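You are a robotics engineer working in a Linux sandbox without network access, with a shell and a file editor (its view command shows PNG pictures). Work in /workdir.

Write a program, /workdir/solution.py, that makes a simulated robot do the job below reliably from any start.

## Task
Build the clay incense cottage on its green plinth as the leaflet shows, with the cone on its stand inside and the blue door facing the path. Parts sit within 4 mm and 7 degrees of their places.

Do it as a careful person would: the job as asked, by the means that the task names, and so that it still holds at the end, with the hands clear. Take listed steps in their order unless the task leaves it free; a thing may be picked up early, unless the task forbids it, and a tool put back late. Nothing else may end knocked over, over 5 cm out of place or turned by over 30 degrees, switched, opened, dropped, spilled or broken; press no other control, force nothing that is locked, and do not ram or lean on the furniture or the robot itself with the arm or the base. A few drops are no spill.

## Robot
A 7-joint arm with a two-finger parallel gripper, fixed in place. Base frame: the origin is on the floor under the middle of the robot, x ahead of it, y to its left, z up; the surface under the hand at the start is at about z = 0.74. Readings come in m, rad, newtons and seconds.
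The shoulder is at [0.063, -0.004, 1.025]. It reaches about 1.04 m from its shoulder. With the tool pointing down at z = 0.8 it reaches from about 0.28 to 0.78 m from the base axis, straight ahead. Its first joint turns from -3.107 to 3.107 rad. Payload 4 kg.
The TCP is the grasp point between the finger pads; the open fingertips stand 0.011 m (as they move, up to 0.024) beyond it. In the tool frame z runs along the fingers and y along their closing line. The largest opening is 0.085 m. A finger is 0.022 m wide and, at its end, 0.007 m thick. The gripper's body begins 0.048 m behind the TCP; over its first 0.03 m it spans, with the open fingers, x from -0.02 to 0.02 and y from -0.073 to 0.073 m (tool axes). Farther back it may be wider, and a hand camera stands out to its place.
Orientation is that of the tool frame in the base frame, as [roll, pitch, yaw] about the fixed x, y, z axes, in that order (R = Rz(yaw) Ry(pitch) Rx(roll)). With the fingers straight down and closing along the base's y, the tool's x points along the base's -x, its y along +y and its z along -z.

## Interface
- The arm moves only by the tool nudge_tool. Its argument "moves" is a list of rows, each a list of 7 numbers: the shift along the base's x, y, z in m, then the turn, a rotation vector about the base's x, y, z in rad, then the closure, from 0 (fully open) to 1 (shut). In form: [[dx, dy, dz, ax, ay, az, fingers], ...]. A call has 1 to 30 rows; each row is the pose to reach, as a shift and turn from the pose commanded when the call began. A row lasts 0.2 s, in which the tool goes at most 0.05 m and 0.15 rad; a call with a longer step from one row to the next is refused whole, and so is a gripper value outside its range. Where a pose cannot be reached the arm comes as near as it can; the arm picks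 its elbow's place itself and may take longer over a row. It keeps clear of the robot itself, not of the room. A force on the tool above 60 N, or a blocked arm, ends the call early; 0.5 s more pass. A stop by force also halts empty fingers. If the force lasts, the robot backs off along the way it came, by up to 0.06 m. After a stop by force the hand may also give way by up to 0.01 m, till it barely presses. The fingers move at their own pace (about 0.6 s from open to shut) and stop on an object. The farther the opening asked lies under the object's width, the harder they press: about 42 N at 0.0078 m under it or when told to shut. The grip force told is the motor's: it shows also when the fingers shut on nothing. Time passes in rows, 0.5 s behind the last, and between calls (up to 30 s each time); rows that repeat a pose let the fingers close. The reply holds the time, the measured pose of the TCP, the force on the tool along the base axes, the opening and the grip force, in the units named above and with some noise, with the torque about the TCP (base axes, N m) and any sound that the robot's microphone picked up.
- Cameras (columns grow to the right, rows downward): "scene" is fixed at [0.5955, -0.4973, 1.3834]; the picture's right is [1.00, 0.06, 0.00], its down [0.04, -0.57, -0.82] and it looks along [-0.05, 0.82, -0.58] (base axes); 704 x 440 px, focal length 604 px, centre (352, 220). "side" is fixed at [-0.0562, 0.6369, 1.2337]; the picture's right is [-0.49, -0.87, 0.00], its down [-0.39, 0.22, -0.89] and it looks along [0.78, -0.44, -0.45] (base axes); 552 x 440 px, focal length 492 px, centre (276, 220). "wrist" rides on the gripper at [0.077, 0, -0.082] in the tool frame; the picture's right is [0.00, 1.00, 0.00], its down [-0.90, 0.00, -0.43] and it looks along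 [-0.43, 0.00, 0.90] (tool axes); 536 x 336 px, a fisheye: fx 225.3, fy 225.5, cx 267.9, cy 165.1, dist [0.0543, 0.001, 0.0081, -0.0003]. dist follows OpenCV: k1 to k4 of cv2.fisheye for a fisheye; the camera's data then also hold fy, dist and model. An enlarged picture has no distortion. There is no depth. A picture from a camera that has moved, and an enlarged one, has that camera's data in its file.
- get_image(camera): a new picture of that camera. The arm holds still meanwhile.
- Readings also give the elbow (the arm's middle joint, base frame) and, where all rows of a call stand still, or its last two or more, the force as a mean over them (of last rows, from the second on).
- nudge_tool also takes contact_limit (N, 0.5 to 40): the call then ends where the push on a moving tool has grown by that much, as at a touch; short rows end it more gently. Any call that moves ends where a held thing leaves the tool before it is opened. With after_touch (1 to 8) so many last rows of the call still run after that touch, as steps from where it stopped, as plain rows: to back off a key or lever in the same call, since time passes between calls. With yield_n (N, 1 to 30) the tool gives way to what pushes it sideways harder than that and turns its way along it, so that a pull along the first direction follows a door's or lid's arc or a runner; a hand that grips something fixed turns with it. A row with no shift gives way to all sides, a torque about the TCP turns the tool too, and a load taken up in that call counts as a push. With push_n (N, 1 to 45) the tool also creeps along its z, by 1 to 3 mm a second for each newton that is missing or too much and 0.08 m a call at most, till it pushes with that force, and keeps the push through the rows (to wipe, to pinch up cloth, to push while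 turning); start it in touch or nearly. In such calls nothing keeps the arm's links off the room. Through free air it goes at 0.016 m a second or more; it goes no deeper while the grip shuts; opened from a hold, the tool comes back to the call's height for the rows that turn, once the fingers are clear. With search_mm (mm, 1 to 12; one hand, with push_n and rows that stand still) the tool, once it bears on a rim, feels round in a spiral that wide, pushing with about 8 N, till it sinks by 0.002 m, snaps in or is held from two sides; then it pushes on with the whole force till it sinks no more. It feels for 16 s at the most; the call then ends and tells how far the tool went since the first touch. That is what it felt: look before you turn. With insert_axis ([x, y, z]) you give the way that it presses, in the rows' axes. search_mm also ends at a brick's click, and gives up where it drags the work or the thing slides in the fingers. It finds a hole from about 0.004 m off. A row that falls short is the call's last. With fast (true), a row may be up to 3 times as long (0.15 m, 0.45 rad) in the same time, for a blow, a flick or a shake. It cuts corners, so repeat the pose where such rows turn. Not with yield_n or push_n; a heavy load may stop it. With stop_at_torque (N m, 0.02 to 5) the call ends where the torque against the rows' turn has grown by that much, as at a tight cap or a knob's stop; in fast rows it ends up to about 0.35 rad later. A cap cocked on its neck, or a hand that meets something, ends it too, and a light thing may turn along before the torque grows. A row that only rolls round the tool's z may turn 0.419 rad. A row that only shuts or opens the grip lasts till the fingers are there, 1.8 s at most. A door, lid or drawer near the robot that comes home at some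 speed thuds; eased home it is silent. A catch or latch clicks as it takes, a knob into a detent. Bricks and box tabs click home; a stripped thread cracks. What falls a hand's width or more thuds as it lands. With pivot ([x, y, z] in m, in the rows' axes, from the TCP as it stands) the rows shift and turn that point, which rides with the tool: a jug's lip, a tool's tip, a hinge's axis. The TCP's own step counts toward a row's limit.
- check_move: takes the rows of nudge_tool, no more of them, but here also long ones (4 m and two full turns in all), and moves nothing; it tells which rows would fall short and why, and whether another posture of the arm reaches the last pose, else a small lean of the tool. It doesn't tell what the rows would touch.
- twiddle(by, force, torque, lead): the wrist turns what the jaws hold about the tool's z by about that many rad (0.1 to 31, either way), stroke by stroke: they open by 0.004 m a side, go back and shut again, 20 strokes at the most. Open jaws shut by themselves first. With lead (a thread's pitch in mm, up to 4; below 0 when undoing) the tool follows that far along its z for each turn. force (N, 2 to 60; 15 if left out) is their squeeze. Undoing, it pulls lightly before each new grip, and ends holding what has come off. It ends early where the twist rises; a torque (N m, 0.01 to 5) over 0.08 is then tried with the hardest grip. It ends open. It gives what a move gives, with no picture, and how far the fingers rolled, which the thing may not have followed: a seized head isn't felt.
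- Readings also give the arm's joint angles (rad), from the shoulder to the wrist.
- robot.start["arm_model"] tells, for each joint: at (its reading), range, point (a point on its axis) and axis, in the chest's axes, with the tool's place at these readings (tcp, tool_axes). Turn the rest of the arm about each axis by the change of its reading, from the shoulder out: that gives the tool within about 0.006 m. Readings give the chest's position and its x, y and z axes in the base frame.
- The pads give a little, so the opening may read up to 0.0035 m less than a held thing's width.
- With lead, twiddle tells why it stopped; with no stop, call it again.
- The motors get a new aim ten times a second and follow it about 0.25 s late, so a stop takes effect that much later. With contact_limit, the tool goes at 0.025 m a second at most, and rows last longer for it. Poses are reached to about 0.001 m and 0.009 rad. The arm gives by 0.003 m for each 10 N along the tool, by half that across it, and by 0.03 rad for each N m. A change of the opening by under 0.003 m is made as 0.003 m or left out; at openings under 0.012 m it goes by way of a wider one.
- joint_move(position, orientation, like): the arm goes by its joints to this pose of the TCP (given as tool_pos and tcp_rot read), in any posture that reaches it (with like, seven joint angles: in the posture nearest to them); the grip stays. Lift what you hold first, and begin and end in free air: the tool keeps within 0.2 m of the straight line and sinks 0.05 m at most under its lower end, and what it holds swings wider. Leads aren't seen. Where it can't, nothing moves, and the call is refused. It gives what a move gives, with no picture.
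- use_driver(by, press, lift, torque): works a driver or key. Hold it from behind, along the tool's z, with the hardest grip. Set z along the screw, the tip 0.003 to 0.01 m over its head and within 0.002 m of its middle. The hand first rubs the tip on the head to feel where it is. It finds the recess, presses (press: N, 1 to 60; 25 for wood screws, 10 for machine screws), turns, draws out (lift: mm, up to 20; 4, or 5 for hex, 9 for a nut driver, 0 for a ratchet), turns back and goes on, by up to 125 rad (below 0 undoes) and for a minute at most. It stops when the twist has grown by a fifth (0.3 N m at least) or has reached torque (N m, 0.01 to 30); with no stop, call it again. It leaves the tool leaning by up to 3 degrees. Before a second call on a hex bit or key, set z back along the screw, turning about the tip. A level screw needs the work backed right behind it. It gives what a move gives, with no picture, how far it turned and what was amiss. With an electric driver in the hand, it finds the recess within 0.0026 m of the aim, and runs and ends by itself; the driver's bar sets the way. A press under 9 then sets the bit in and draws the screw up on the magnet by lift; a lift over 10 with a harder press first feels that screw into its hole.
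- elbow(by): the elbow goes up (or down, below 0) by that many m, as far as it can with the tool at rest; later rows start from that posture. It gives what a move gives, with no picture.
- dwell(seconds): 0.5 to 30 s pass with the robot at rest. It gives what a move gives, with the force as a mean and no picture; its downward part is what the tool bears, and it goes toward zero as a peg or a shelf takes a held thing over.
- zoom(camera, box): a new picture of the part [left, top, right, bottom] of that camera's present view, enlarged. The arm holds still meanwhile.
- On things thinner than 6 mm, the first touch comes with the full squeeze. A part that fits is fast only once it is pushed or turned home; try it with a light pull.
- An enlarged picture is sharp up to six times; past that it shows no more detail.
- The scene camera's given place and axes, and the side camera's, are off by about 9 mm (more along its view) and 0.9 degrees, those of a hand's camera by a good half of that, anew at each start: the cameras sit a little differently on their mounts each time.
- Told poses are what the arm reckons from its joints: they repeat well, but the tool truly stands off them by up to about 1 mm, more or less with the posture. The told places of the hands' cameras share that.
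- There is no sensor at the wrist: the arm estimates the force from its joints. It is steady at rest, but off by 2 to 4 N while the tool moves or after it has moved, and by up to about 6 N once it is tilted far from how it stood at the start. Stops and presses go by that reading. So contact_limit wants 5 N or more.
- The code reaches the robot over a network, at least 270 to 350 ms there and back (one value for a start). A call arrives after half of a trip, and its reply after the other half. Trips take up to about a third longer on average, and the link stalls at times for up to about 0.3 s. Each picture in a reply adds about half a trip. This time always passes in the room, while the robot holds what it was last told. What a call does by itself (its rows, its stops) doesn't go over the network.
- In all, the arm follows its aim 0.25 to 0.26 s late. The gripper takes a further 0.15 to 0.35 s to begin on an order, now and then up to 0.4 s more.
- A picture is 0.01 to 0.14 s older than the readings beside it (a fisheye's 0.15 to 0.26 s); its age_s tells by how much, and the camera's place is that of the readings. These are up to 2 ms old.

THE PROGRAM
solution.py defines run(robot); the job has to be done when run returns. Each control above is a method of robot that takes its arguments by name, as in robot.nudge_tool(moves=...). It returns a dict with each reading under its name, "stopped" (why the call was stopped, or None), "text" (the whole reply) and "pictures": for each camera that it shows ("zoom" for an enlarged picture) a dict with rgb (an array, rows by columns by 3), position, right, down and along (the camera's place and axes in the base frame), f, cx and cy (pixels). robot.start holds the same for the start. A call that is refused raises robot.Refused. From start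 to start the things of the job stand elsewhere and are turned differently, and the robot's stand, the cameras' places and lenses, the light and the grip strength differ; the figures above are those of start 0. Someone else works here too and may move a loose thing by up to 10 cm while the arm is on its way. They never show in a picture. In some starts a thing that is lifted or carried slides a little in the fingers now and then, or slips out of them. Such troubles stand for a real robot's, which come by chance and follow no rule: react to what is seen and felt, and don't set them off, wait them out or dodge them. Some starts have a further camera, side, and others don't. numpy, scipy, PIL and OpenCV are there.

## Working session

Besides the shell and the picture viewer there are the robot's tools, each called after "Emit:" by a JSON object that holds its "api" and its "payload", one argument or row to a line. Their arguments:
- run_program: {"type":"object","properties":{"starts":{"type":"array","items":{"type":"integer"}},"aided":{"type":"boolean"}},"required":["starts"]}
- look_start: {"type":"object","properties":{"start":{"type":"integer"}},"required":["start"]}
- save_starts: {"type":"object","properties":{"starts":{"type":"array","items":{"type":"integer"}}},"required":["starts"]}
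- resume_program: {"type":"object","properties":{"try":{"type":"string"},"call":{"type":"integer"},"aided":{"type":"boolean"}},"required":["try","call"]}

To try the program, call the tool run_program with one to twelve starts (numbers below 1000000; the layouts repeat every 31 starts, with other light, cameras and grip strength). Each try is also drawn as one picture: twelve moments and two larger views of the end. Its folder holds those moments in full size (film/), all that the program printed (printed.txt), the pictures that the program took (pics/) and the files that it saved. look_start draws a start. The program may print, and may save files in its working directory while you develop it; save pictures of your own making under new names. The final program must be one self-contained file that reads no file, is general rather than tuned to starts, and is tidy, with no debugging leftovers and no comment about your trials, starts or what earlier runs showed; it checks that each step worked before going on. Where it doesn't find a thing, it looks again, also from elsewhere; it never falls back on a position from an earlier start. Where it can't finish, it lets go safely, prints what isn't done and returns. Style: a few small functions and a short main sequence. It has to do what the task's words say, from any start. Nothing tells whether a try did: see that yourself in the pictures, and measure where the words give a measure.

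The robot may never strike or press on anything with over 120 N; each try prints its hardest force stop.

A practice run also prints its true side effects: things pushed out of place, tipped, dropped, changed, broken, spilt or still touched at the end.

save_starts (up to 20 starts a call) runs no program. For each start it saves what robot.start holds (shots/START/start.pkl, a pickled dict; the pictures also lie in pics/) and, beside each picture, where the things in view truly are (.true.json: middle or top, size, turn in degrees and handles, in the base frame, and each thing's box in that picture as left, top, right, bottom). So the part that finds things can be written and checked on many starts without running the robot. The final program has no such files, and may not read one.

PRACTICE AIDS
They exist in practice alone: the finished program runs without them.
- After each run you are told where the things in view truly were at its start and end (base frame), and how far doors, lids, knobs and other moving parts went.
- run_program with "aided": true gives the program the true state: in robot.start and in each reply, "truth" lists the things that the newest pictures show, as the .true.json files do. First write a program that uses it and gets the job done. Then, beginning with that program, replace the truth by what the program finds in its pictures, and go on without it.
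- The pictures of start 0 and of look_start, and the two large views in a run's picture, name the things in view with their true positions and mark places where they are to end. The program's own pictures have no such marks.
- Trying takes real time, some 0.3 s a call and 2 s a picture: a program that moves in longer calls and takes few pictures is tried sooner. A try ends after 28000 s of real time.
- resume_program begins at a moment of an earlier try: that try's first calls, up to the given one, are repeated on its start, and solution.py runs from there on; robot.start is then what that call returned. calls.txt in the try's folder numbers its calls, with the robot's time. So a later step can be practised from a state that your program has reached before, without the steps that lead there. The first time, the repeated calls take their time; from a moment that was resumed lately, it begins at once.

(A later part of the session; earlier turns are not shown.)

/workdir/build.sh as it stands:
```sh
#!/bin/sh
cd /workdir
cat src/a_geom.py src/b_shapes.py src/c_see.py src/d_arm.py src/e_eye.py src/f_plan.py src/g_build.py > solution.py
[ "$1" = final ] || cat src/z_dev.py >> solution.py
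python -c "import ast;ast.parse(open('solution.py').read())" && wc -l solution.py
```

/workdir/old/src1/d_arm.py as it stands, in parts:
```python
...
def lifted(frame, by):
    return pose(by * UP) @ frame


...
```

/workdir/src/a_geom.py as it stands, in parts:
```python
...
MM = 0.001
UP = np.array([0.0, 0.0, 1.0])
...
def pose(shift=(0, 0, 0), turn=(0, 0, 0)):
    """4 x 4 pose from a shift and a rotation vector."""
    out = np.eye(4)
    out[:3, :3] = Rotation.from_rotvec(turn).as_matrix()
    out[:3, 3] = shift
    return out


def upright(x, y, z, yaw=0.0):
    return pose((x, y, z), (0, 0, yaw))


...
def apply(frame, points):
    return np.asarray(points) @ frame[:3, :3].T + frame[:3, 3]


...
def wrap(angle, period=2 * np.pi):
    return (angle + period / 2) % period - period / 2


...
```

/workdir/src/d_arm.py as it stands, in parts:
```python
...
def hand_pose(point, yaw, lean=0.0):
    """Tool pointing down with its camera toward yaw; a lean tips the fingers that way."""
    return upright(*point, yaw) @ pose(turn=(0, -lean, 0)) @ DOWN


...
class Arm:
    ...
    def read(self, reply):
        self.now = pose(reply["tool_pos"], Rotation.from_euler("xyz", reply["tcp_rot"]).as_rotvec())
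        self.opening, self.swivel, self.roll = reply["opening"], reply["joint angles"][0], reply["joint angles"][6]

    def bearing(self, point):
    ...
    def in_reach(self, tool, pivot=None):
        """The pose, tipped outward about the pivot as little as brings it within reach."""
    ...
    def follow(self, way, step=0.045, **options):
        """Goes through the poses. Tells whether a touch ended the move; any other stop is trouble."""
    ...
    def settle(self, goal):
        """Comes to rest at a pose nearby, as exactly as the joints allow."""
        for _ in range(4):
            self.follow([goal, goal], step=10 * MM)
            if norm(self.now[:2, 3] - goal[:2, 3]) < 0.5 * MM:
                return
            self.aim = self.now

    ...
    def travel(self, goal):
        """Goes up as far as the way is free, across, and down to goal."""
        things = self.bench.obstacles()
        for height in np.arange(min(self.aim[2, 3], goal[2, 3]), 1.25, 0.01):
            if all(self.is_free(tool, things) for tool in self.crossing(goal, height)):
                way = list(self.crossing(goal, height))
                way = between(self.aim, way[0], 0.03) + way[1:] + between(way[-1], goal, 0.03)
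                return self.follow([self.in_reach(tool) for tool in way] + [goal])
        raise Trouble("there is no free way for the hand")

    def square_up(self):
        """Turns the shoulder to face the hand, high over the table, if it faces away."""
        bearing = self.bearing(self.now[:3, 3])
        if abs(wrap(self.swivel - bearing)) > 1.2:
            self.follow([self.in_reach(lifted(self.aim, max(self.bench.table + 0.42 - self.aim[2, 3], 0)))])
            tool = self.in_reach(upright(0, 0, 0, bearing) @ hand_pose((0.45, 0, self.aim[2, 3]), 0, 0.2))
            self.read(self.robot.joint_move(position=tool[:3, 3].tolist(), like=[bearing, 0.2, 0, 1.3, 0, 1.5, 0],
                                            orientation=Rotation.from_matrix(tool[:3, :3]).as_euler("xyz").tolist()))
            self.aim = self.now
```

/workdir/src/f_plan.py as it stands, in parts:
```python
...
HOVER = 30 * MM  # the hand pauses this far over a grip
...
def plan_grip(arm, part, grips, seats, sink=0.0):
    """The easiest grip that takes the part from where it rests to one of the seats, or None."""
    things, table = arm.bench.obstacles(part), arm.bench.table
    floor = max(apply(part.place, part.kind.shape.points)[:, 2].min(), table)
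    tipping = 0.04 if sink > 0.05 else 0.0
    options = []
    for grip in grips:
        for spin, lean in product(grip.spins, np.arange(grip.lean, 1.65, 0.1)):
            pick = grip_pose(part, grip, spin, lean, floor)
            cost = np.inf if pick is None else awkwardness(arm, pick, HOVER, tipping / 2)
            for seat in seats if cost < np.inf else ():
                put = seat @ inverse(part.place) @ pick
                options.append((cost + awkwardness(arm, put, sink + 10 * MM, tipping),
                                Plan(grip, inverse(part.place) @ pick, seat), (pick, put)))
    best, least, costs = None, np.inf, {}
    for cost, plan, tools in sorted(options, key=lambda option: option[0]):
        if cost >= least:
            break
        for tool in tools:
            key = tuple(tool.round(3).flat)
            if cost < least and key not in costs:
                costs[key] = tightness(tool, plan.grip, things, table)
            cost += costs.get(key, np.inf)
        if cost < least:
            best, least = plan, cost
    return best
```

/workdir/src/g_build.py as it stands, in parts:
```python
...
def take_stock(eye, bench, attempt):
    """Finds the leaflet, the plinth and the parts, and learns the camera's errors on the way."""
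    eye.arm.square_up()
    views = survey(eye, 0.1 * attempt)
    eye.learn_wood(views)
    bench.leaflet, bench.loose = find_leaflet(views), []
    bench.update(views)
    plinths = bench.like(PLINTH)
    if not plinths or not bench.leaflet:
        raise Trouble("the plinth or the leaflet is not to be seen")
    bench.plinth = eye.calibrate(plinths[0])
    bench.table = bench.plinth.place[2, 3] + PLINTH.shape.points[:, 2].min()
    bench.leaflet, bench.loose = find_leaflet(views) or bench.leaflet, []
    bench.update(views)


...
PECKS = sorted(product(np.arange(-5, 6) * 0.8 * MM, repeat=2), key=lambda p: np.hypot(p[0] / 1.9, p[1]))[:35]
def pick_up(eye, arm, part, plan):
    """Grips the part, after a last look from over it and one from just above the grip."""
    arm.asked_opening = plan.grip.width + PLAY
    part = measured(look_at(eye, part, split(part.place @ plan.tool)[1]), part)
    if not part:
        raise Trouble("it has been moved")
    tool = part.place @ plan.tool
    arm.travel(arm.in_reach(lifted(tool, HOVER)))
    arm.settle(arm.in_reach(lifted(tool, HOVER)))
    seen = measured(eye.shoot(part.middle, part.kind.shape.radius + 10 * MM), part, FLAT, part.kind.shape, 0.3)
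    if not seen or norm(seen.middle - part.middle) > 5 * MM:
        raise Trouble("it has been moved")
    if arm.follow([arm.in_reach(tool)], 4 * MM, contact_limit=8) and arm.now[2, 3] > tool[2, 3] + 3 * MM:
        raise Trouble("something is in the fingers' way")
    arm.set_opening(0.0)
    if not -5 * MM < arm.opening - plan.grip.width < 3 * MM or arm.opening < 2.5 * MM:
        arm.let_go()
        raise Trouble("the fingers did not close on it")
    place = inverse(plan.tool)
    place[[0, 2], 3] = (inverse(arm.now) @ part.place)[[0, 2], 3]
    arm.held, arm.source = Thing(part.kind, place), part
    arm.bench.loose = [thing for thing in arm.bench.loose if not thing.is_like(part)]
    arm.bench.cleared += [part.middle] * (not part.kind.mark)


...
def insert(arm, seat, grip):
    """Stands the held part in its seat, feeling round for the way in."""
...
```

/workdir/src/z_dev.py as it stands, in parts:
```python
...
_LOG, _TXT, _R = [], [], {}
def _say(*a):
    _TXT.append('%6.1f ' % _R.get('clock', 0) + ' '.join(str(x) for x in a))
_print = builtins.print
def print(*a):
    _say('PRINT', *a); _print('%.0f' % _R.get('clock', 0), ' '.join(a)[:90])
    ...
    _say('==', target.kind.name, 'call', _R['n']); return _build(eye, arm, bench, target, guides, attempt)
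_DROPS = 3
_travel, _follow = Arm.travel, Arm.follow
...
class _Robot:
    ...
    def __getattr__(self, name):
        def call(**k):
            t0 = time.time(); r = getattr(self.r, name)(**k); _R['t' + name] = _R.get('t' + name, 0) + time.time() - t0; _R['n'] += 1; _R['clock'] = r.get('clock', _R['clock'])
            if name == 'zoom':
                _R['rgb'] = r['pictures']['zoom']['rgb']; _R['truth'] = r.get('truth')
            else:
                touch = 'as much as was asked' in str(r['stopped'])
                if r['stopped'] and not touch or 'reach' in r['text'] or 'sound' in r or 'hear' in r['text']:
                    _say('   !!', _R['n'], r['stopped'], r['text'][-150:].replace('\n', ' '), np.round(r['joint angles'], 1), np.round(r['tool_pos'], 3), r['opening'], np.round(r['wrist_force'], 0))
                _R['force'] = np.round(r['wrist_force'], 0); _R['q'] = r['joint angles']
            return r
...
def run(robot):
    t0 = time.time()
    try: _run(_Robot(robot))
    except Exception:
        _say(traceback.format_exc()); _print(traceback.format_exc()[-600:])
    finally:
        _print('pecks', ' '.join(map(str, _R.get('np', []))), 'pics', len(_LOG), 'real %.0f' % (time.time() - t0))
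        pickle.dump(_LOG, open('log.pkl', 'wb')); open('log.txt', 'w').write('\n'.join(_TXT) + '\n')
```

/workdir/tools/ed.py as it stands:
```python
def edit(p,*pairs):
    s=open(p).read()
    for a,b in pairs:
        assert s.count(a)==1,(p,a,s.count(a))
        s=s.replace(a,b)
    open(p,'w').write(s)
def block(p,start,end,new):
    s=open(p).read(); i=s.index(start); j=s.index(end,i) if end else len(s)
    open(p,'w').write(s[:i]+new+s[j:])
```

View /workdir/tmp/m.png

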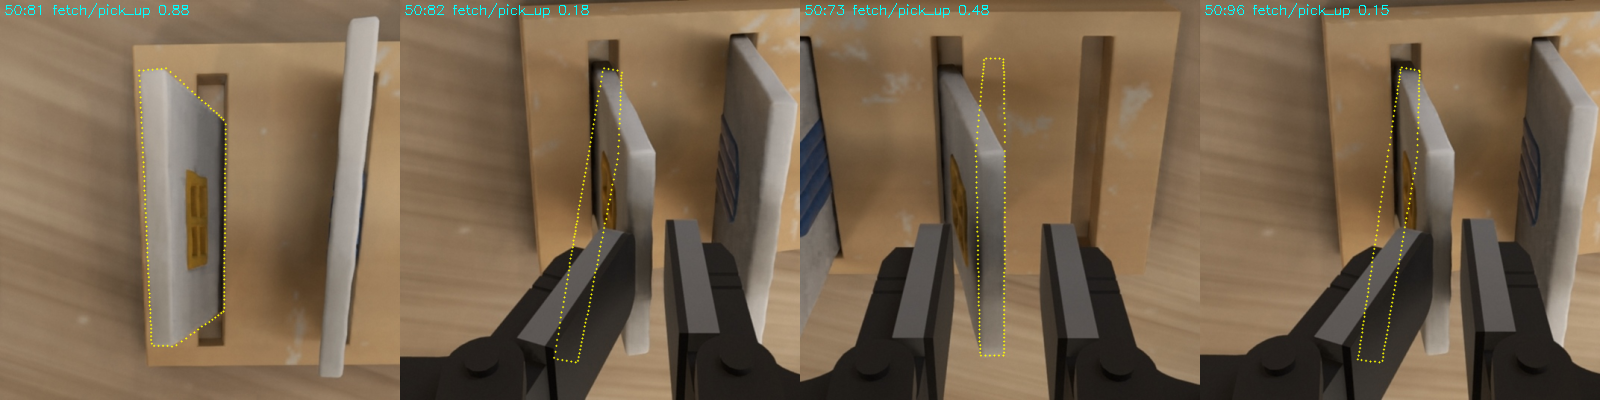

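```bash
cd /workdir && tail -12 runs/011_start0/printed.txt | cut -c1-200; python - <<'E'
import sys; sys.path.insert(0,'tools')
from ed import *
edit('src/d_arm.py',('''        self.opening, self.swivel, self.roll = reply["opening"], reply["joint angles"][0], reply["joint angles"][6]
''','''        self.opening, self.joints = reply["opening"], reply["joint angles"]
        self.roll = self.joints[6]
'''),('''        """Goes up as far as the way is free, across, and down to goal."""
''','''        """Goes up as far as the way is free, across, and down to goal."""
        self.square_up()
'''))
block('src/d_arm.py','    def square_up',None,'''    def square_up(self):
        """Takes the arm back to its plain posture, high over the table, if it has wound itself up."""
        bearing = self.bearing(self.now[:3, 3])
        if abs(wrap(self.joints[0] - bearing)) < 1.2 and self.joints[5] > -0.3 and abs(self.roll) < 3.05:
            return
        height = self.bench.table + 0.44
        with suppress(Trouble):
            self.follow([self.in_reach(lifted(self.aim, max(height - self.aim[2, 3], 0)))])
        tool = self.in_reach(upright(0, 0, 0, bearing) @ hand_pose((0.45, 0, height), 0, 0.2))
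        self.read(self.robot.joint_move(position=tool[:3, 3].tolist(), like=[bearing, 0.2, 0, 1.3, 0, 1.5, 0],
                                        orientation=Rotation.from_matrix(tool[:3, :3]).as_euler("xyz").tolist()))
        self.aim = self.now
''')
edit('src/f_plan.py',('''    floor = max(apply(part.place, part.kind.shape.points)[:, 2].min(), table)
''','''    lowest = apply(part.place, part.kind.shape.points)[:, 2].min()
    floor = lowest + 2 * MM if lowest > table + 10 * MM else table
'''))
edit('src/g_build.py',("    eye.arm.square_up()\n",""),("        arm.square_up()\n",""),
('''    arm.travel(arm.in_reach(lifted(tool, HOVER)))
    arm.settle(arm.in_reach(lifted(tool, HOVER)))
''','''    hover = arm.in_reach(pose(HOVER * (UP - tool[2, 1] * tool[:3, 1])) @ tool)
    arm.travel(hover)
    arm.settle(hover)
'''),
('''[:35]
''','''[:35]
PECKS.insert(1, (0.0, 7 * MM))  # sure to meet the rim, which tells whether the part has slid in the fingers
'''))
edit('src/z_dev.py',("_R['q'] = r['joint angles']","_R.setdefault('q', []).append(r['joint angles'])\n                if name == 'joint_move': _print('joint_move from', np.round(_R['q'][-2:][0], 1))"),
("        pickle.dump(_LOG","        _say('q', np.min(_R['q'], 0), np.max(_R['q'], 0)); pickle.dump(_LOG"),("_DROPS = 3","_DROPS = 0"))
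E
sed -n '/^def insert/,/^def put_back/p' src/g_build.py; python - <<'E'
import pickle,glob,numpy as np
print([np.round(pickle.load(open(f,'rb'))['joint angles'],1).tolist() for f in sorted(glob.glob('/workdir/shots/*/start.pkl'))[:40:4]])
q=np.array([pickle.load(open(f,'rb'))['joint angles'] for f in glob.glob('/workdir/shots/*/start.pkl')]); print(q.min(0),q.max(0))
E
```

```text
  peck (0, 0) [ 0.2 -0.1 10.5] [1.  0.3 1.3] stopped in row 6: the force on the tool changed by as much as was asked; the commanded pose now lies on the row's line, as far alo
placed [1.1241 0.1353 0.5752] 0.40402679189186114 0.986013986013986
== chimney lean 0.0 twists -0.06672759044013521 -0.06391502781155012
found [ 0.7024 -0.424   0.    ] 0.990990990990991
None
grip 0.0191 [ 0.2976 -0.176   0.2   ]
None
None
on [-0.5538  0.1327  0.    ] 0.9938271604938271
None
  peck (0, 0) [-0.3 -0.2 13.5] [-0.5 -0.   2.6] stopped in row 6: the force on the tool changed by as much as was asked; the commanded pose now lies on the row's line, as far alo
placed [ 0.751  -0.3033  3.673 ] 0.3013826444504317 0.9910714285714286
def insert(arm, seat, grip):
    """Stands the held part in its seat, feeling round for the way in."""
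    sink, slide = arm.held.kind.sink, 0.0
    arm.travel(arm.holding(seat, sink + SLIDE))
    foot = upright(*seat[:3, 3], split(arm.aim)[1])
    for x, y in PECKS:
        swing = -x / grip.tip if slide else 0.0  # a part that has slid may hang askew from the fingertips
        spot = foot @ pose((x, y, 0), (0, swing, 0)) @ inverse(foot) @ seat
        arm.follow([arm.holding(spot, sink + SLIDE)])
        height = lower(arm, spot, sink + slide)
        if height < min(sink / 2, SLIDE):
            return
        arm.follow([arm.holding(spot, sink + SLIDE)], 10 * MM)
        if sink < SLIDE and abs(height - sink) > 2.5 * MM:
            raise Trouble("it has slid in the fingers")
        if not slide and height > sink + 4 * MM:
            slide = height - sink
    raise Trouble("it does not go into its seat")


def put_back(arm):
[[0.7, 0.4, -0.0, 1.3, 0.0, 1.5, 2.4], [-0.4, 0.3, -0.9, 1.7, 0.3, 1.2, 2.5], [1.1, 0.3, -0.0, 1.5, 0.0, 1.3, 2.0], [0.1, 0.5, -0.6, 1.5, 0.3, 1.3, 2.4], [1.0, 0.3, -0.0, 1.6, 0.0, 1.2, 2.1], [0.9, 0.2, 0.0, 1.5, -0.0, 1.4, 2.2], [0.1, 0.2, 0.4, 1.5, -0.1, 1.4, -2.9], [0.9, 0.3, -0.0, 1.4, 0.0, 1.4, 2.2], [0.5, 0.3, -0.2, 1.6, 0.1, 1.2, 2.4], [0.1, 0.5, 0.7, 1.4, -0.3, 1.4, -2.6]]
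[-0.836 -0.885 -1.712  1.286 -0.37   1.152 -2.857] [2.246 0.84  1.408 1.744 0.86  1.728 2.7  ]
```

```bash
cd /workdir && ./build.sh && python -c "import solution"
```

```text
1237 solution.py
```

Emit:
{"api": "run_program", "payload": {
  "starts": [73,74,75,76,77,78,79,80,81,65,67,69],
  "aided": true
}}

```text
start 73: the program ran to its end; ended at 728 s after 422 calls; force stops 0; side effects: none; picture: runs/021_start73/film.png
truly, at the start (base frame, m): cottage plinth middle [0.623, -0.01, 0.75], turned -147.0 degrees; grooved post middle [0.455, -0.091, 0.78], turned 62.0 degrees; grooved post middle [0.411, 0.165, 0.78], turned 36.0 degrees; grooved post middle [0.688, -0.258, 0.78], turned 127.0 degrees; grooved post middle [0.473, 0.029, 0.78], turned -118.0 degrees; square window wall middle [0.573, 0.278, 0.778], turned -6.0 degrees; door wall middle [0.568, 0.236, 0.778], turned -6.0 degrees; square window wall middle [0.564, 0.195, 0.778], turned -6.0 degrees; round window wall middle [0.56, 0.153, 0.778], turned -6.0 degrees; incense stand middle [0.441, 0.265, 0.752], turned 55.0 degrees; incense cone middle [0.485, 0.095, 0.755], turned -174.0 degrees; cottage roof middle [0.543, -0.286, 0.779], turned -27.0 degrees; cottage chimney middle [0.672, 0.321, 0.755], turned -110.0 degrees; slotted drying block middle [0.566, 0.216, 0.749], turned -96.0 degrees
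truly, at the end (base frame, m): cottage plinth middle [0.623, -0.01, 0.75], turned -147.0 degrees; grooved post middle [0.612, -0.069, 0.786], turned 124.0 degrees; grooved post middle [0.682, -0.023, 0.786], turned 34.0 degrees; grooved post middle [0.645, 0.034, 0.786], turned -146.0 degrees; grooved post middle [0.575, -0.012, 0.786], turned -56.0 degrees; square window wall middle [0.663, 0.005, 0.791], turned -56.0 degrees; door wall middle [0.61, 0.011, 0.791], turned 34.0 degrees; square window wall middle [0.593, -0.041, 0.791], turned -57.0 degrees; round window wall middle [0.647, -0.045, 0.791], turned 34.0 degrees; incense stand middle [0.629, -0.018, 0.758], turned 27.0 degrees; incense cone middle [0.629, -0.018, 0.78], turned 164.0 degrees; cottage roof middle [0.629, -0.017, 0.857], turned 34.0 degrees; cottage chimney middle [0.629, -0.016, 0.903], turned -112.0 degrees; slotted drying block middle [0.566, 0.216, 0.749], turned -96.0 degrees; cottage leaflet middle [0.883, 0.054, 0.873], turned -92.0 degrees
726 The cottage is built.
pecks 1 1 1 1 1 1 1 1 1 1 1 1 pics 102 real 948

start 74: the program ran to its end; ended at 903 s after 498 calls; force stops 0; side effects: none; picture: runs/021_start74/film.png
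truly, at the start (base frame, m): cottage plinth middle [0.473, 0.265, 0.75], turned -135.0 degrees; grooved post middle [0.588, -0.04, 0.78], turned -57.0 degrees; grooved post middle [0.564, 0.116, 0.78], turned 144.0 degrees; grooved post middle [0.57, 0.357, 0.78], turned -81.0 degrees; grooved post middle [0.295, 0.17, 0.78], turned 83.0 degrees; square window wall middle [0.257, 0.44, 0.778], turned 32.0 degrees; door wall middle [0.28, 0.404, 0.778], turned 32.0 degrees; square window wall middle [0.302, 0.369, 0.778], turned 32.0 degrees; round window wall middle [0.325, 0.333, 0.778], turned 32.0 degrees; incense stand middle [0.398, 0.163, 0.752], turned -72.0 degrees; incense cone middle [0.464, 0.467, 0.755], turned 64.0 degrees; cottage roof middle [0.674, 0.027, 0.779], turned -158.0 degrees; cottage chimney middle [0.348, 0.18, 0.755], turned -42.0 degrees; slotted drying block middle [0.291, 0.386, 0.749], turned -58.0 degrees; hand crank middle [0.123, 0.587, 0.751], turned 45.0 degrees; cottage leaflet middle [0.633, 0.521, 0.873], turned -49.0 degrees
truly, at the end (base frame, m): cottage plinth middle [0.473, 0.265, 0.75], turned -135.0 degrees; grooved post middle [0.485, 0.311, 0.786], turned -45.0 degrees; grooved post middle [0.474, 0.204, 0.786], turned 135.0 degrees; grooved post middle [0.534, 0.263, 0.786], turned -45.0 degrees; grooved post middle [0.426, 0.252, 0.786], turned 135.0 degrees; square window wall middle [0.509, 0.287, 0.791], turned -45.0 degrees; door wall middle [0.455, 0.282, 0.791], turned 45.0 degrees; square window wall middle [0.45, 0.228, 0.791], turned -45.0 degrees; round window wall middle [0.503, 0.234, 0.791], turned 45.0 degrees; incense stand middle [0.48, 0.258, 0.758], turned -63.0 degrees; incense cone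 middle [0.48, 0.259, 0.78], turned 77.0 degrees; cottage roof middle [0.479, 0.258, 0.857], turned -135.0 degrees; cottage chimney middle [0.478, 0.259, 0.903], turned 3.0 degrees; slotted drying block middle [0.291, 0.387, 0.749], turned -58.0 degrees; cottage leaflet middle [0.633, 0.521, 0.873], turned -49.0 degrees
272 post: it has slid in the fingers
780 roof: it has slid in the fingers
901 The cottage is built.
pecks 1 1 2 2 1 1 1 1 1 1 1 2 2 1 pics 113 real 1160

start 75: the program ran to its end; ended at 749 s after 432 calls; force stops 0; side effects: none; picture: runs/021_start75/film.png
truly, at the start (base frame, m): cottage plinth middle [0.662, 0.091, 0.75], turned -116.0 degrees; grooved post middle [0.618, 0.235, 0.78], turned 45.0 degrees; grooved post middle [0.746, -0.004, 0.78], turned -178.0 degrees; grooved post middle [0.686, -0.076, 0.78], turned -141.0 degrees; grooved post middle [0.545, -0.012, 0.78], turned -67.0 degrees; square window wall middle [0.431, 0.281, 0.778], turned 22.0 degrees; door wall middle [0.447, 0.242, 0.778], turned 22.0 degrees; square window wall middle [0.463, 0.203, 0.778], turned 22.0 degrees; round window wall middle [0.479, 0.164, 0.778], turned 22.0 degrees; incense stand middle [0.58, -0.054, 0.752], turned -73.0 degrees; incense cone middle [0.356, 0.326, 0.755], turned -148.0 degrees; cottage roof middle [0.839, -0.085, 0.779], turned -74.0 degrees; cottage chimney middle [0.352, 0.117, 0.755], turned -133.0 degrees; hand crank middle [0.229, 0.481, 0.751], turned 45.0 degrees; slotted drying block middle [0.455, 0.223, 0.749], turned -68.0 degrees; feed board middle [0.24, 0.608, 0.775], turned 45.0 degrees
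truly, at the end (base frame, m): cottage plinth middle [0.662, 0.091, 0.75], turned -116.0 degrees; grooved post middle [0.658, 0.14, 0.786], turned -26.0 degrees; grooved post middle [0.622, 0.064, 0.786], turned 154.0 degrees; grooved post middle [0.72, 0.11, 0.786], turned -116.0 degrees; grooved post middle [0.683, 0.035, 0.786], turned -116.0 degrees; square window wall middle [0.689, 0.126, 0.791], turned -26.0 degrees; door wall middle [0.641, 0.102, 0.791], turned 64.0 degrees; square window wall middle [0.652, 0.05, 0.791], turned -26.0 degrees; round window wall middle [0.702, 0.073, 0.791], turned -116.0 degrees; incense stand middle [0.671, 0.087, 0.758], turned -47.0 degrees; incense cone middle [0.671, 0.088, 0.78], turned 170.0 degrees; cottage roof middle [0.671, 0.088, 0.857], turned -116.0 degrees; cottage chimney middle [0.671, 0.089, 0.903], turned -139.0 degrees; slotted drying block middle [0.454, 0.223, 0.749], turned -68.0 degrees; cottage leaflet middle [0.836, 0.335, 0.873], turned -45.0 degrees
640 roof: it has been moved
747 The cottage is built.
pecks 1 1 1 1 1 1 1 1 1 1 0 1 1 pics 105 real 1033

start 76: the program ran to its end; ended at 761 s after 446 calls; force stops 0; side effects: none; picture: runs/021_start76/film.png
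truly, at the start (base frame, m): cottage plinth middle [0.642, 0.21, 0.75], turned 106.0 degrees; grooved post middle [0.51, 0.034, 0.78], turned 64.0 degrees; grooved post middle [0.626, 0.012, 0.78], turned 61.0 degrees; grooved post middle [0.68, 0.045, 0.78], turned -67.0 degrees; grooved post middle [0.701, -0.015, 0.78], turned -72.0 degrees; square window wall middle [0.303, 0.323, 0.778], turned 63.0 degrees; door wall middle [0.34, 0.304, 0.778], turned 63.0 degrees; square window wall middle [0.378, 0.285, 0.778], turned 63.0 degrees; round window wall middle [0.415, 0.266, 0.778], turned 63.0 degrees; incense stand middle [0.542, 0.394, 0.752], turned 99.0 degrees; incense cone middle [0.376, 0.463, 0.755], turned -172.0 degrees; cottage roof middle [0.878, 0.066, 0.779], turned -166.0 degrees; cottage chimney middle [0.504, 0.352, 0.755], turned 167.0 degrees
truly, at the end (base frame, m): cottage plinth middle [0.642, 0.21, 0.75], turned 106.0 degrees; grooved post middle [0.653, 0.256, 0.786], turned 106.0 degrees; grooved post middle [0.676, 0.176, 0.786], turned 16.0 degrees; grooved post middle [0.611, 0.157, 0.786], turned 16.0 degrees; grooved post middle [0.588, 0.238, 0.786], turned -74.0 degrees; square window wall middle [0.643, 0.165, 0.791], turned 16.0 degrees; door wall middle [0.664, 0.215, 0.791], turned -74.0 degrees; square window wall middle [0.62, 0.246, 0.791], turned 16.0 degrees; round window wall middle [0.599, 0.198, 0.791], turned 105.0 degrees; incense stand middle [0.634, 0.207, 0.758], turned 69.0 degrees; incense cone middle [0.633, 0.206, 0.78], turned 146.0 degrees; cottage roof middle [0.631, 0.207, 0.857], turned -74.0 degrees; cottage chimney middle [0.631, 0.206, 0.903], turned 136.0 degrees; slotted drying block middle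 [0.359, 0.295, 0.749], turned -27.0 degrees
649 roof: it has been moved
759 The cottage is built.
pecks 1 1 1 1 1 1 1 1 1 3 0 1 1 pics 105 real 1021

start 77: the program ran to its end; ended at 820 s after 467 calls; force stops 0; side effects: none; picture: runs/021_start77/film.png
truly, at the start (base frame, m): cottage plinth middle [0.643, 0.24, 0.75], turned 161.0 degrees; grooved post middle [0.698, -0.002, 0.78], turned -30.0 degrees; grooved post middle [0.848, 0.012, 0.78], turned -1.0 degrees; grooved post middle [0.586, 0.114, 0.78], turned 125.0 degrees; grooved post middle [0.683, 0.389, 0.78], turned 23.0 degrees; square window wall middle [0.384, 0.429, 0.778], turned 48.0 degrees; door wall middle [0.415, 0.4, 0.778], turned 48.0 degrees; square window wall middle [0.446, 0.372, 0.778], turned 48.0 degrees; round window wall middle [0.477, 0.344, 0.778], turned 48.0 degrees; incense stand middle [0.416, 0.199, 0.752], turned 87.0 degrees; incense cone middle [0.534, 0.532, 0.755], turned -24.0 degrees; cottage roof middle [0.804, 0.139, 0.779], turned -144.0 degrees; cottage chimney middle [0.617, 0.409, 0.755], turned 106.0 degrees; slotted drying block middle [0.43, 0.386, 0.749], turned -42.0 degrees; hand crank middle [0.265, 0.587, 0.751], turned 45.0 degrees; spacer block middle [0.156, 0.622, 0.758], turned -45.0 degrees
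truly, at the end (base frame, m): cottage plinth middle [0.643, 0.24, 0.75], turned 161.0 degrees; grooved post middle [0.669, 0.185, 0.786], turned -19.0 degrees; grooved post middle [0.612, 0.277, 0.786], turned 72.0 degrees; grooved post middle [0.691, 0.25, 0.786], turned 71.0 degrees; grooved post middle [0.59, 0.212, 0.786], turned -19.0 degrees; square window wall middle [0.601, 0.243, 0.791], turned 71.0 degrees; door wall middle [0.652, 0.263, 0.791], turned -18.0 degrees; square window wall middle [0.681, 0.218, 0.791], turned 72.0 degrees; round window wall middle [0.63, 0.199, 0.791], turned -18.0 degrees; incense stand middle [0.64, 0.23, 0.758], turned 85.0 degrees; incense cone middle [0.64, 0.23, 0.78], turned -45.0 degrees; cottage roof middle [0.641, 0.231, 0.857], turned 162.0 degrees; cottage chimney middle [0.641, 0.231, 0.903], turned 116.0 degrees; slotted drying block middle [0.43, 0.386, 0.749], turned -42.0 degrees
148 stand: it has been moved
708 roof: it has slid in the fingers
818 The cottage is built.
pecks 0 1 1 1 1 1 1 1 1 1 1 1 2 1 pics 112 real 1050

start 78: the program ran to its end; ended at 818 s after 473 calls; force stops 0; side effects: none; picture: runs/021_start78/film.png
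truly, at the start (base frame, m): cottage plinth middle [0.614, 0.323, 0.75], turned -60.0 degrees; grooved post middle [0.524, 0.191, 0.78], turned -75.0 degrees; grooved post middle [0.477, 0.219, 0.78], turned 125.0 degrees; grooved post middle [0.743, 0.263, 0.78], turned 74.0 degrees; grooved post middle [0.731, 0.201, 0.78], turned -35.0 degrees; square window wall middle [0.294, 0.438, 0.778], turned 33.0 degrees; door wall middle [0.317, 0.403, 0.778], turned 33.0 degrees; square window wall middle [0.34, 0.367, 0.778], turned 33.0 degrees; round window wall middle [0.363, 0.332, 0.778], turned 33.0 degrees; incense stand middle [0.383, 0.557, 0.752], turned -28.0 degrees; incense cone middle [0.476, 0.656, 0.755], turned -129.0 degrees; cottage roof middle [0.792, 0.117, 0.779], turned 33.0 degrees; cottage chimney middle [0.458, 0.504, 0.755], turned 159.0 degrees; slotted drying block middle [0.328, 0.385, 0.749], turned -57.0 degrees
truly, at the end (base frame, m): cottage plinth middle [0.614, 0.323, 0.75], turned -60.0 degrees; grooved post middle [0.614, 0.274, 0.786], turned -60.0 degrees; grooved post middle [0.572, 0.346, 0.786], turned -150.0 degrees; grooved post middle [0.632, 0.381, 0.786], turned 30.0 degrees; grooved post middle [0.674, 0.309, 0.786], turned -60.0 degrees; square window wall middle [0.602, 0.363, 0.791], turned 31.0 degrees; door wall middle [0.593, 0.31, 0.791], turned 120.0 degrees; square window wall middle [0.643, 0.291, 0.791], turned 30.0 degrees; round window wall middle [0.654, 0.344, 0.791], turned -60.0 degrees; incense stand middle [0.624, 0.328, 0.758], turned -48.0 degrees; incense cone middle [0.624, 0.327, 0.78], turned -156.0 degrees; cottage roof middle [0.624, 0.327, 0.857], turned -60.0 degrees; cottage chimney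 middle [0.624, 0.326, 0.903], turned 143.0 degrees; slotted drying block middle [0.328, 0.385, 0.749], turned -57.0 degrees; cottage leaflet middle [0.787, 0.552, 0.873], turned -39.0 degrees
joint_move from [ 1.2 -0.1 -0.2  1.5 -0.   1.5  0. ]
816 The cottage is built.
pecks 1 1 1 1 1 1 1 1 1 1 1 3 pics 114 real 1040

start 79: the program ran to its end; ended at 798 s after 446 calls; force stops 0; side effects: none; picture: runs/021_start79/film.png
truly, at the start (base frame, m): cottage plinth middle [0.565, 0.159, 0.75], turned -33.0 degrees; grooved post middle [0.347, 0.306, 0.78], turned 121.0 degrees; grooved post middle [0.396, 0.251, 0.78], turned -126.0 degrees; grooved post middle [0.795, 0.127, 0.78], turned -146.0 degrees; grooved post middle [0.446, 0.429, 0.78], turned -153.0 degrees; square window wall middle [0.279, 0.484, 0.778], turned 45.0 degrees; door wall middle [0.308, 0.454, 0.778], turned 45.0 degrees; square window wall middle [0.338, 0.424, 0.778], turned 45.0 degrees; round window wall middle [0.367, 0.394, 0.778], turned 45.0 degrees; incense stand middle [0.441, 0.528, 0.752], turned -6.0 degrees; incense cone middle [0.278, 0.34, 0.755], turned 51.0 degrees; cottage roof middle [0.61, 0.406, 0.779], turned 146.0 degrees; cottage chimney middle [0.508, 0.318, 0.755], turned 138.0 degrees
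truly, at the end (base frame, m): cottage plinth middle [0.565, 0.159, 0.75], turned -33.0 degrees; grooved post middle [0.553, 0.219, 0.786], turned 147.0 degrees; grooved post middle [0.516, 0.161, 0.786], turned -121.0 degrees; grooved post middle [0.623, 0.173, 0.786], turned -123.0 degrees; grooved post middle [0.588, 0.116, 0.786], turned -123.0 degrees; square window wall middle [0.534, 0.19, 0.791], turned 57.0 degrees; door wall middle [0.553, 0.139, 0.791], turned 147.0 degrees; square window wall middle [0.605, 0.145, 0.791], turned 58.0 degrees; round window wall middle [0.588, 0.197, 0.791], turned -33.0 degrees; incense stand middle [0.57, 0.168, 0.758], turned -54.0 degrees; incense cone middle [0.57, 0.169, 0.78], turned 46.0 degrees; cottage roof middle [0.569, 0.167, 0.857], turned 147.0 degrees; cottage chimney middle [0.569, 0.168, 0.903], turned 120.0 degrees
joint_move from [-2.5 -0.5 -1.5  1.2 -0.6  1.9 -2.4]
795 The cottage is built.
pecks 1 1 1 1 1 1 1 1 1 1 1 5 pics 100 real 1019

start 80: the program ran to its end; ended at 902 s after 528 calls; force stops 0; side effects: none; picture: runs/021_start80/film.png
truly, at the start (base frame, m): cottage plinth middle [0.609, 0.374, 0.75], turned 126.0 degrees; grooved post middle [0.396, 0.287, 0.78], turned 83.0 degrees; grooved post middle [0.588, 0.147, 0.78], turned 20.0 degrees; grooved post middle [0.696, 0.118, 0.78], turned 175.0 degrees; grooved post middle [0.498, 0.194, 0.78], turned -45.0 degrees; square window wall middle [0.364, 0.559, 0.778], turned 51.0 degrees; door wall middle [0.397, 0.533, 0.778], turned 51.0 degrees; square window wall middle [0.429, 0.506, 0.778], turned 51.0 degrees; round window wall middle [0.462, 0.48, 0.778], turned 51.0 degrees; incense stand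 middle [0.435, 0.365, 0.752], turned 76.0 degrees; incense cone middle [0.449, 0.272, 0.755], turned -119.0 degrees; cottage roof middle [0.769, 0.216, 0.779], turned 42.0 degrees; cottage chimney middle [0.544, 0.514, 0.755], turned 149.0 degrees; hand crank middle [0.159, 0.693, 0.751], turned 45.0 degrees; spacer block middle [0.049, 0.728, 0.758], turned -45.0 degrees
truly, at the end (base frame, m): cottage plinth middle [0.609, 0.374, 0.75], turned 126.0 degrees; grooved post middle [0.605, 0.422, 0.786], turned 36.0 degrees; grooved post middle [0.654, 0.353, 0.786], turned 36.0 degrees; grooved post middle [0.55, 0.382, 0.786], turned -144.0 degrees; grooved post middle [0.598, 0.314, 0.786], turned -54.0 degrees; square window wall middle [0.626, 0.333, 0.791], turned 36.0 degrees; door wall middle [0.629, 0.387, 0.791], turned -54.0 degrees; square window wall middle [0.577, 0.401, 0.791], turned 36.0 degrees; round window wall middle [0.575, 0.348, 0.791], turned 125.0 degrees; incense stand middle [0.602, 0.368, 0.758], turned 69.0 degrees; incense cone middle [0.602, 0.367, 0.78], turned -112.0 degrees; cottage roof middle [0.602, 0.367, 0.857], turned -54.0 degrees; cottage chimney middle [0.602, 0.366, 0.903], turned 149.0 degrees; slotted drying block middle [0.413, 0.519, 0.749], turned -39.0 degrees; cottage leaflet middle [0.803, 0.541, 0.873], turned -47.0 degrees
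351 post: it has slid in the fingers
899 The cottage is built.
pecks 1 1 1 1 2 2 1 1 1 1 1 1 12 pics 106 real 1152

start 81: the program ran to its end; ended at 778 s after 448 calls; force stops 0; side effects: none; picture: runs/021_start81/film.png
truly, at the start (base frame, m): cottage plinth middle [0.586, 0.2, 0.75], turned -16.0 degrees; grooved post middle [0.381, 0.165, 0.78], turned 14.0 degrees; grooved post middle [0.711, 0.316, 0.78], turned 175.0 degrees; grooved post middle [0.624, 0.003, 0.78], turned 166.0 degrees; grooved post middle [0.77, 0.166, 0.78], turned -44.0 degrees; square window wall middle [0.337, 0.395, 0.778], turned 63.0 degrees; door wall middle [0.374, 0.376, 0.778], turned 63.0 degrees; square window wall middle [0.412, 0.357, 0.778], turned 63.0 degrees; round window wall middle [0.449, 0.338, 0.778], turned 63.0 degrees; incense stand middle [0.487, 0.084, 0.752], turned -58.0 degrees; incense cone middle [0.309, 0.491, 0.755], turned -158.0 degrees; cottage roof middle [0.74, 0.047, 0.779], turned -125.0 degrees; cottage chimney middle [0.574, 0.481, 0.755], turned -70.0 degrees
truly, at the end (base frame, m): cottage plinth middle [0.586, 0.2, 0.75], turned -16.0 degrees; grooved post middle [0.558, 0.255, 0.786], turned -15.0 degrees; grooved post middle [0.539, 0.19, 0.786], turned 164.0 degrees; grooved post middle [0.62, 0.166, 0.786], turned 164.0 degrees; grooved post middle [0.639, 0.231, 0.786], turned -106.0 degrees; square window wall middle [0.629, 0.199, 0.791], turned 74.0 degrees; door wall middle [0.579, 0.179, 0.791], turned -16.0 degrees; square window wall middle [0.549, 0.222, 0.791], turned 74.0 degrees; round window wall middle [0.598, 0.244, 0.791], turned -16.0 degrees; incense stand middle [0.589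, 0.211, 0.758], turned -41.0 degrees; incense cone middle [0.588, 0.211, 0.78], turned 169.0 degrees; cottage roof middle [0.589, 0.211, 0.857], turned 164.0 degrees; cottage chimney middle [0.588, 0.211, 0.903], turned -116.0 degrees; slotted drying block middle [0.393, 0.366, 0.749], turned -27.0 degrees
775 The cottage is built.
pecks 1 1 1 1 1 1 1 1 1 1 1 3 pics 100 real 1064

start 65: the program ran to its end; ended at 757 s after 444 calls; force stops 0; side effects: none; picture: runs/021_start65/film.png
truly, at the start (base frame, m): cottage plinth middle [0.571, 0.365, 0.75], turned -177.0 degrees; grooved post middle [0.821, 0.168, 0.78], turned 58.0 degrees; grooved post middle [0.647, 0.075, 0.78], turned -116.0 degrees; grooved post middle [0.74, 0.073, 0.78], turned -80.0 degrees; grooved post middle [0.482, 0.156, 0.78], turned 63.0 degrees; square window wall middle [0.255, 0.468, 0.778], turned 29.0 degrees; door wall middle [0.275, 0.432, 0.778], turned 29.0 degrees; square window wall middle [0.295, 0.395, 0.778], turned 29.0 degrees; round window wall middle [0.315, 0.358, 0.778], turned 29.0 degrees; incense stand middle [0.512, 0.681, 0.752], turned 170.0 degrees; incense cone middle [0.451, 0.237, 0.755], turned 67.0 degrees; cottage roof middle [0.71, 0.245, 0.779], turned 43.0 degrees; cottage chimney middle [0.478, 0.538, 0.755], turned -57.0 degrees
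truly, at the end (base frame, m): cottage plinth middle [0.571, 0.365, 0.75], turned -177.0 degrees; grooved post middle [0.615, 0.323, 0.786], turned 93.0 degrees; grooved post middle [0.527, 0.387, 0.786], turned -88.0 degrees; grooved post middle [0.611, 0.391, 0.786], turned -87.0 degrees; grooved post middle [0.531, 0.318, 0.786], turned 3.0 degrees; square window wall middle [0.529, 0.352, 0.791], turned 94.0 degrees; door wall middle [0.569, 0.388, 0.791], turned 3.0 degrees; square window wall middle [0.612, 0.356, 0.791], turned 93.0 degrees; round window wall middle [0.572, 0.32, 0.791], turned 3.0 degrees; incense stand middle [0.572, 0.354, 0.758], turned 170.0 degrees; incense cone middle [0.573, 0.355, 0.78], turned 64.0 degrees; cottage roof middle [0.572, 0.354, 0.857], turned 3.0 degrees; cottage chimney middle [0.572, 0.354, 0.903], turned -37.0 degrees; slotted drying block middle [0.285, 0.412, 0.749], turned -61.0 degrees; cottage leaflet middle [0.801, 0.512, 0.873], turned -35.0 degrees
joint_move from [ 0.6 -0.1 -0.7  1.5 -0.1  1.5  0.1]
194 cone: it has been moved
754 The cottage is built.
pecks 1 0 1 1 1 1 1 1 1 1 1 1 1 pics 107 real 961

start 67: the program ran to its end; ended at 729 s after 414 calls; force stops 0; side effects: none; picture: runs/021_start67/film.png
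truly, at the start (base frame, m): cottage plinth middle [0.552, 0.161, 0.75], turned -47.0 degrees; grooved post middle [0.663, 0.394, 0.78], turned -31.0 degrees; grooved post middle [0.725, 0.086, 0.78], turned -129.0 degrees; grooved post middle [0.716, 0.012, 0.78], turned -28.0 degrees; grooved post middle [0.851, 0.08, 0.78], turned 79.0 degrees; square window wall middle [0.453, 0.449, 0.778], turned 47.0 degrees; door wall middle [0.483, 0.42, 0.778], turned 47.0 degrees; square window wall middle [0.514, 0.392, 0.778], turned 47.0 degrees; round window wall middle [0.545, 0.363, 0.778], turned 47.0 degrees; incense stand middle [0.68, 0.256, 0.752], turned 133.0 degrees; incense cone middle [0.698, 0.529, 0.755], turned -170.0 degrees; cottage roof middle [0.759, 0.206, 0.779], turned -140.0 degrees; cottage chimney middle [0.636, 0.303, 0.755], turned 125.0 degrees; slotted drying block middle [0.499, 0.406, 0.749], turned -43.0 degrees
truly, at the end (base frame, m): cottage plinth middle [0.552, 0.161, 0.75], turned -47.0 degrees; grooved post middle [0.563, 0.114, 0.786], turned -47.0 degrees; grooved post middle [0.555, 0.222, 0.786], turned -137.0 degrees; grooved post middle [0.612, 0.16, 0.786], turned 44.0 degrees; grooved post middle [0.506, 0.175, 0.786], turned 133.0 degrees; square window wall middle [0.53, 0.2, 0.791], turned 43.0 degrees; door wall middle [0.533, 0.145, 0.791], turned 132.0 degrees; square window wall middle [0.587, 0.137, 0.791], turned 43.0 degrees; round window wall middle [0.583, 0.191, 0.791], turned -47.0 degrees; incense stand middle [0.56, 0.167, 0.758], turned 174.0 degrees; incense cone middle [0.56, 0.166, 0.78], turned -125.0 degrees; cottage roof middle [0.559, 0.167, 0.857], turned 133.0 degrees; cottage chimney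 middle [0.559, 0.167, 0.903], turned 139.0 degrees; slotted drying block middle [0.499, 0.406, 0.749], turned -43.0 degrees
726 The cottage is built.
pecks 1 1 1 1 1 1 1 1 1 1 1 1 pics 100 real 961

start 69: the program ran to its end; ended at 741 s after 416 calls; force stops 0; side effects: none; picture: runs/021_start69/film.png
truly, at the start (base frame, m): cottage plinth middle [0.573, 0.201, 0.75], turned -11.0 degrees; grooved post middle [0.348, 0.334, 0.78], turned 42.0 degrees; grooved post middle [0.721, 0.245, 0.78], turned 173.0 degrees; grooved post middle [0.657, 0.089, 0.78], turned 69.0 degrees; grooved post middle [0.647, -0.016, 0.78], turned 154.0 degrees; square window wall middle [0.394, 0.424, 0.778], turned 36.0 degrees; door wall middle [0.419, 0.39, 0.778], turned 36.0 degrees; square window wall middle [0.444, 0.356, 0.778], turned 36.0 degrees; round window wall middle [0.468, 0.322, 0.778], turned 36.0 degrees; incense stand middle [0.545, 0.45, 0.752], turned 93.0 degrees; incense cone middle [0.42, 0.587, 0.755], turned 163.0 degrees; cottage roof middle [0.842, 0.168, 0.779], turned 9.0 degrees; cottage chimney middle [0.512, 0.516, 0.755], turned -137.0 degrees; slotted drying block middle [0.431, 0.373, 0.749], turned -54.0 degrees; hand crank middle [0.229, 0.623, 0.751], turned 45.0 degrees; spacer block middle [0.12, 0.658, 0.758], turned -45.0 degrees
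truly, at the end (base frame, m): cottage plinth middle [0.573, 0.201, 0.75], turned -11.0 degrees; grooved post middle [0.623, 0.235, 0.786], turned -11.0 degrees; grooved post middle [0.61, 0.168, 0.786], turned 169.0 degrees; grooved post middle [0.541, 0.252, 0.786], turned 79.0 degrees; grooved post middle [0.527, 0.185, 0.786], turned 168.0 degrees; square window wall middle [0.535, 0.218, 0.791], turned 79.0 degrees; door wall middle [0.569, 0.176, 0.791], turned -11.0 degrees; square window wall middle [0.617, 0.201, 0.791], turned 79.0 degrees; round window wall middle [0.582, 0.243, 0.791], turned -11.0 degrees; incense stand middle [0.575, 0.21, 0.758], turned 63.0 degrees; incense cone middle [0.576, 0.209, 0.78], turned 120.0 degrees; cottage roof middle [0.576, 0.21, 0.857], turned -11.0 degrees; cottage chimney middle [0.576, 0.209, 0.903], turned -161.0 degrees; slotted drying block middle [0.431, 0.373, 0.749], turned -54.0 degrees
738 The cottage is built.
pecks 1 1 1 1 1 1 1 1 1 1 1 1 pics 100 real 948
```

```bash
cd /workdir && for s in 78 79 80 81; do awk '/== chimney/{f=1} f' runs/021_start$s/log.txt | grep -E "peck|offset_of|plan|pick_up" | cut -c1-135 | awk '!/peck/ || n++<3 || /^ *[0-9.]+ +peck \[.* -?0\.[0-9]*\] rim/'; done; grep -h " q \[" runs/021_*/log.txt | cut -c8-
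```

```text
 760.8  plan tilt 0.00 twists -0.1 0.0 width 21 seat [0.623 0.327 0.886] up 1.0
 766.4    #110 fetch/pick_up chimney [0.457 0.504 0.753] y-0 q0.99 err [-1. -0. -2.] y159.0 t0 d [-0.1  0.3  0. ]
 771.6    #111 fetch/pick_up chimney [0.457 0.503 0.753] y-15 q0.99 err [-1. -1. -2.] y159.0 t0 d [-0.2 -0.2  0. ]
 780.8    #112 offset_of roof [0.623 0.326 0.855] y-60 q0.99 err [-1. -1. -2.] y-60.0 t0 d [ 0.4 -0.8  0. ]
 790.8    peck [ 0.4 -0.4  7.6] rim 8 open 19.4 [ 1. -0.  1.] call 457
 800.0    peck [0.1 0.1 8.1] rim 8 open 19.4 [ 1. -1.  1.] call 462
 811.2    peck [-0.1  0.9 -0.1] rim 8 open 19.4 [2. 0. 1.] call 468
 815.8    #113 offset_of chimney [0.623 0.326 0.901] y-69 q0.99 err [-1. -0. -2.] y143.0 t0 d [-0.1 -0.6  0. ]
 716.4  plan tilt 0.00 twists -0.1 -0.1 width 21 seat [0.57  0.169 0.887] up 1.0
 722.2    #96 fetch/pick_up chimney [0.508 0.319 0.754] y0 q0.99 err [-0.  1. -1.] y138.0 t0 d [-0.1  0.2  0. ]
 729.1    #97 fetch/pick_up chimney [0.508 0.319 0.754] y-2 q0.99 err [-0.  1. -1.] y138.0 t0 d [ 0.2 -0.3  0. ]
 738.5    #98 offset_of roof [0.569 0.169 0.856] y-33 q0.99 err [ 0.  2. -1.] y147.0 t0 d [-0.5  0.1  0. ]
 750.0    peck [-0.2 -0.2  7.6] rim 8 open 19.2 [ 1. -0.  1.] call 419
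 759.2    peck [ 0.5 -0.2  7.7] rim 8 open 19.2 [ 0. -2.  1.] call 424
 771.1    peck [0.7 0.1 7.7] rim 8 open 19.2 [ 0. -2.  1.] call 431
 790.4    peck [ 0.2 -0.3 -0.1] rim 8 open 19.2 [ 0. -0.  2.] call 441
 795.2    #99 offset_of chimney [0.569 0.169 0.902] y-29 q0.99 err [ 0.  1. -1.] y120.0 t0 d [-0.1  0.5  0. ]
 753.6  plan tilt 0.00 twists 0.0 0.0 width 21 seat [0.602 0.367 0.888] up 1.0
 758.7    #102 fetch/pick_up chimney [0.546 0.513 0.755] y2 q0.99 err [ 2. -1. -0.] y149.0 t0 d [-0.   0.1  0. ]
 763.0    #103 fetch/pick_up chimney [0.545 0.513 0.755] y2 q0.99 err [ 1. -1. -0.] y149.0 t0 d [-0.   0.2  0. ]
 772.3    #104 offset_of roof [0.603 0.366 0.857] y125 q0.99 err [ 1. -1. -0.] y-54.0 t0 d [ 0.6 -0.9  0. ]
 782.0    peck [-0.1  0.3  7.3] rim 8 open 19.5 [ 1. -1.  3.] call 458
 791.0    peck [-0.3 -0.4  7.9] rim 8 open 19.5 [ 0. -2.  2.] call 463
 802.3    peck [ 0.4 -0.2  7.6] rim 8 open 19.5 [ 1. -1.  2.] call 470
 894.9    peck [ 0.4  0.3 -0.1] rim 8 open 19.5 [ 1. -1.  2.] call 523
 899.4    #105 offset_of chimney [0.603 0.366 0.903] y123 q0.99 err [ 1. -0. -0.] y149.0 t0 d [ 0.3 -0.4  0. ]
 717.2  plan tilt 0.00 twists 0.6 0.1 width 21 seat [0.588 0.211 0.888] up 1.0
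 723.5    #96 fetch/pick_up chimney [0.574 0.481 0.754] y0 q0.99 err [-0.  0. -1.] y-70.0 t0 d [ 0.1 -0.2  0. ]
 727.8    #97 fetch/pick_up chimney [0.574 0.482 0.754] y1 q0.99 err [-0.  1. -1.] y-70.0 t0 d [-0.1  0.2  0. ]
 738.0    #98 offset_of roof [0.588 0.212 0.856] y-16 q0.99 err [-1.  1. -1.] y164.0 t0 d [-0.1  0.9  0. ]
 747.9    peck [-0.1  0.1  7.7] rim 8 open 19.0 [-2.  1.  1.] call 430
 757.1    peck [-0.3 -0.6  7.7] rim 8 open 19.0 [-3.  0. -0.] call 435
 771.0    peck [ 0.8 -0.5 -0.1] rim 8 open 19.0 [-3.  0.  1.] call 443
 775.4    #99 offset_of chimney [0.588 0.212 0.902] y-13 q0.99 err [-0.  1. -1.] y-116.0 t0 d [-0.5 -0.1  0. ]
q [-0.356 -0.18  -1.215  0.272 -0.717  0.204 -1.443] [1.539 1.389 0.979 2.108 0.152 1.733 1.859]
q [-0.417 -0.084 -0.597  0.257 -0.321 -0.065 -1.648] [1.15  1.449 0.6   2.18  0.48  1.834 1.932]
q [-0.361 -0.126 -0.15   0.251 -0.7    0.017 -1.478] [1.363 1.335 0.906 2.108 0.113 1.752 1.895]
q [-0.532 -0.07  -0.826  0.276 -0.126  0.045 -1.777] [0.969 1.204 0.232 2.187 0.454 1.595 1.531]
q [-0.358 -0.269 -0.168  0.283 -0.536 -0.089 -1.445] [1.349 1.093 0.871 2.442 0.113 1.618 1.876]
q [-0.37  -0.243 -0.178  0.269 -0.719  0.157 -2.143] [1.342 1.22  0.855 2.421 0.162 1.778 1.89 ]
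q [-0.38  -0.194 -0.325  0.283 -0.487  0.145 -1.689] [1.257 1.218 0.763 2.154 0.147 1.74  1.885]
q [-0.342 -0.141 -0.063  0.278 -0.796  0.234 -1.396] [1.676 1.25  1.114 2.19  0.131 1.838 1.88 ]
q [-0.374 -0.208 -1.232  0.251 -0.764  0.232 -1.602] [1.51  1.288 0.99  2.065 0.164 1.874 1.866]
q [-2.494 -0.548 -1.484  0.281 -0.59  -0.03  -2.354] [0.911 1.321 0.044 2.168 0.902 1.937 1.995]
q [-0.351 -0.159  0.016  0.267 -0.693  0.298 -1.609] [1.443 1.253 0.983 2.011 0.159 1.897 1.868]
q [-0.377 -0.216 -0.269  0.281 -0.504  0.072 -1.527] [1.278 1.248 0.792 2.253 0.14  1.677 1.817]
```

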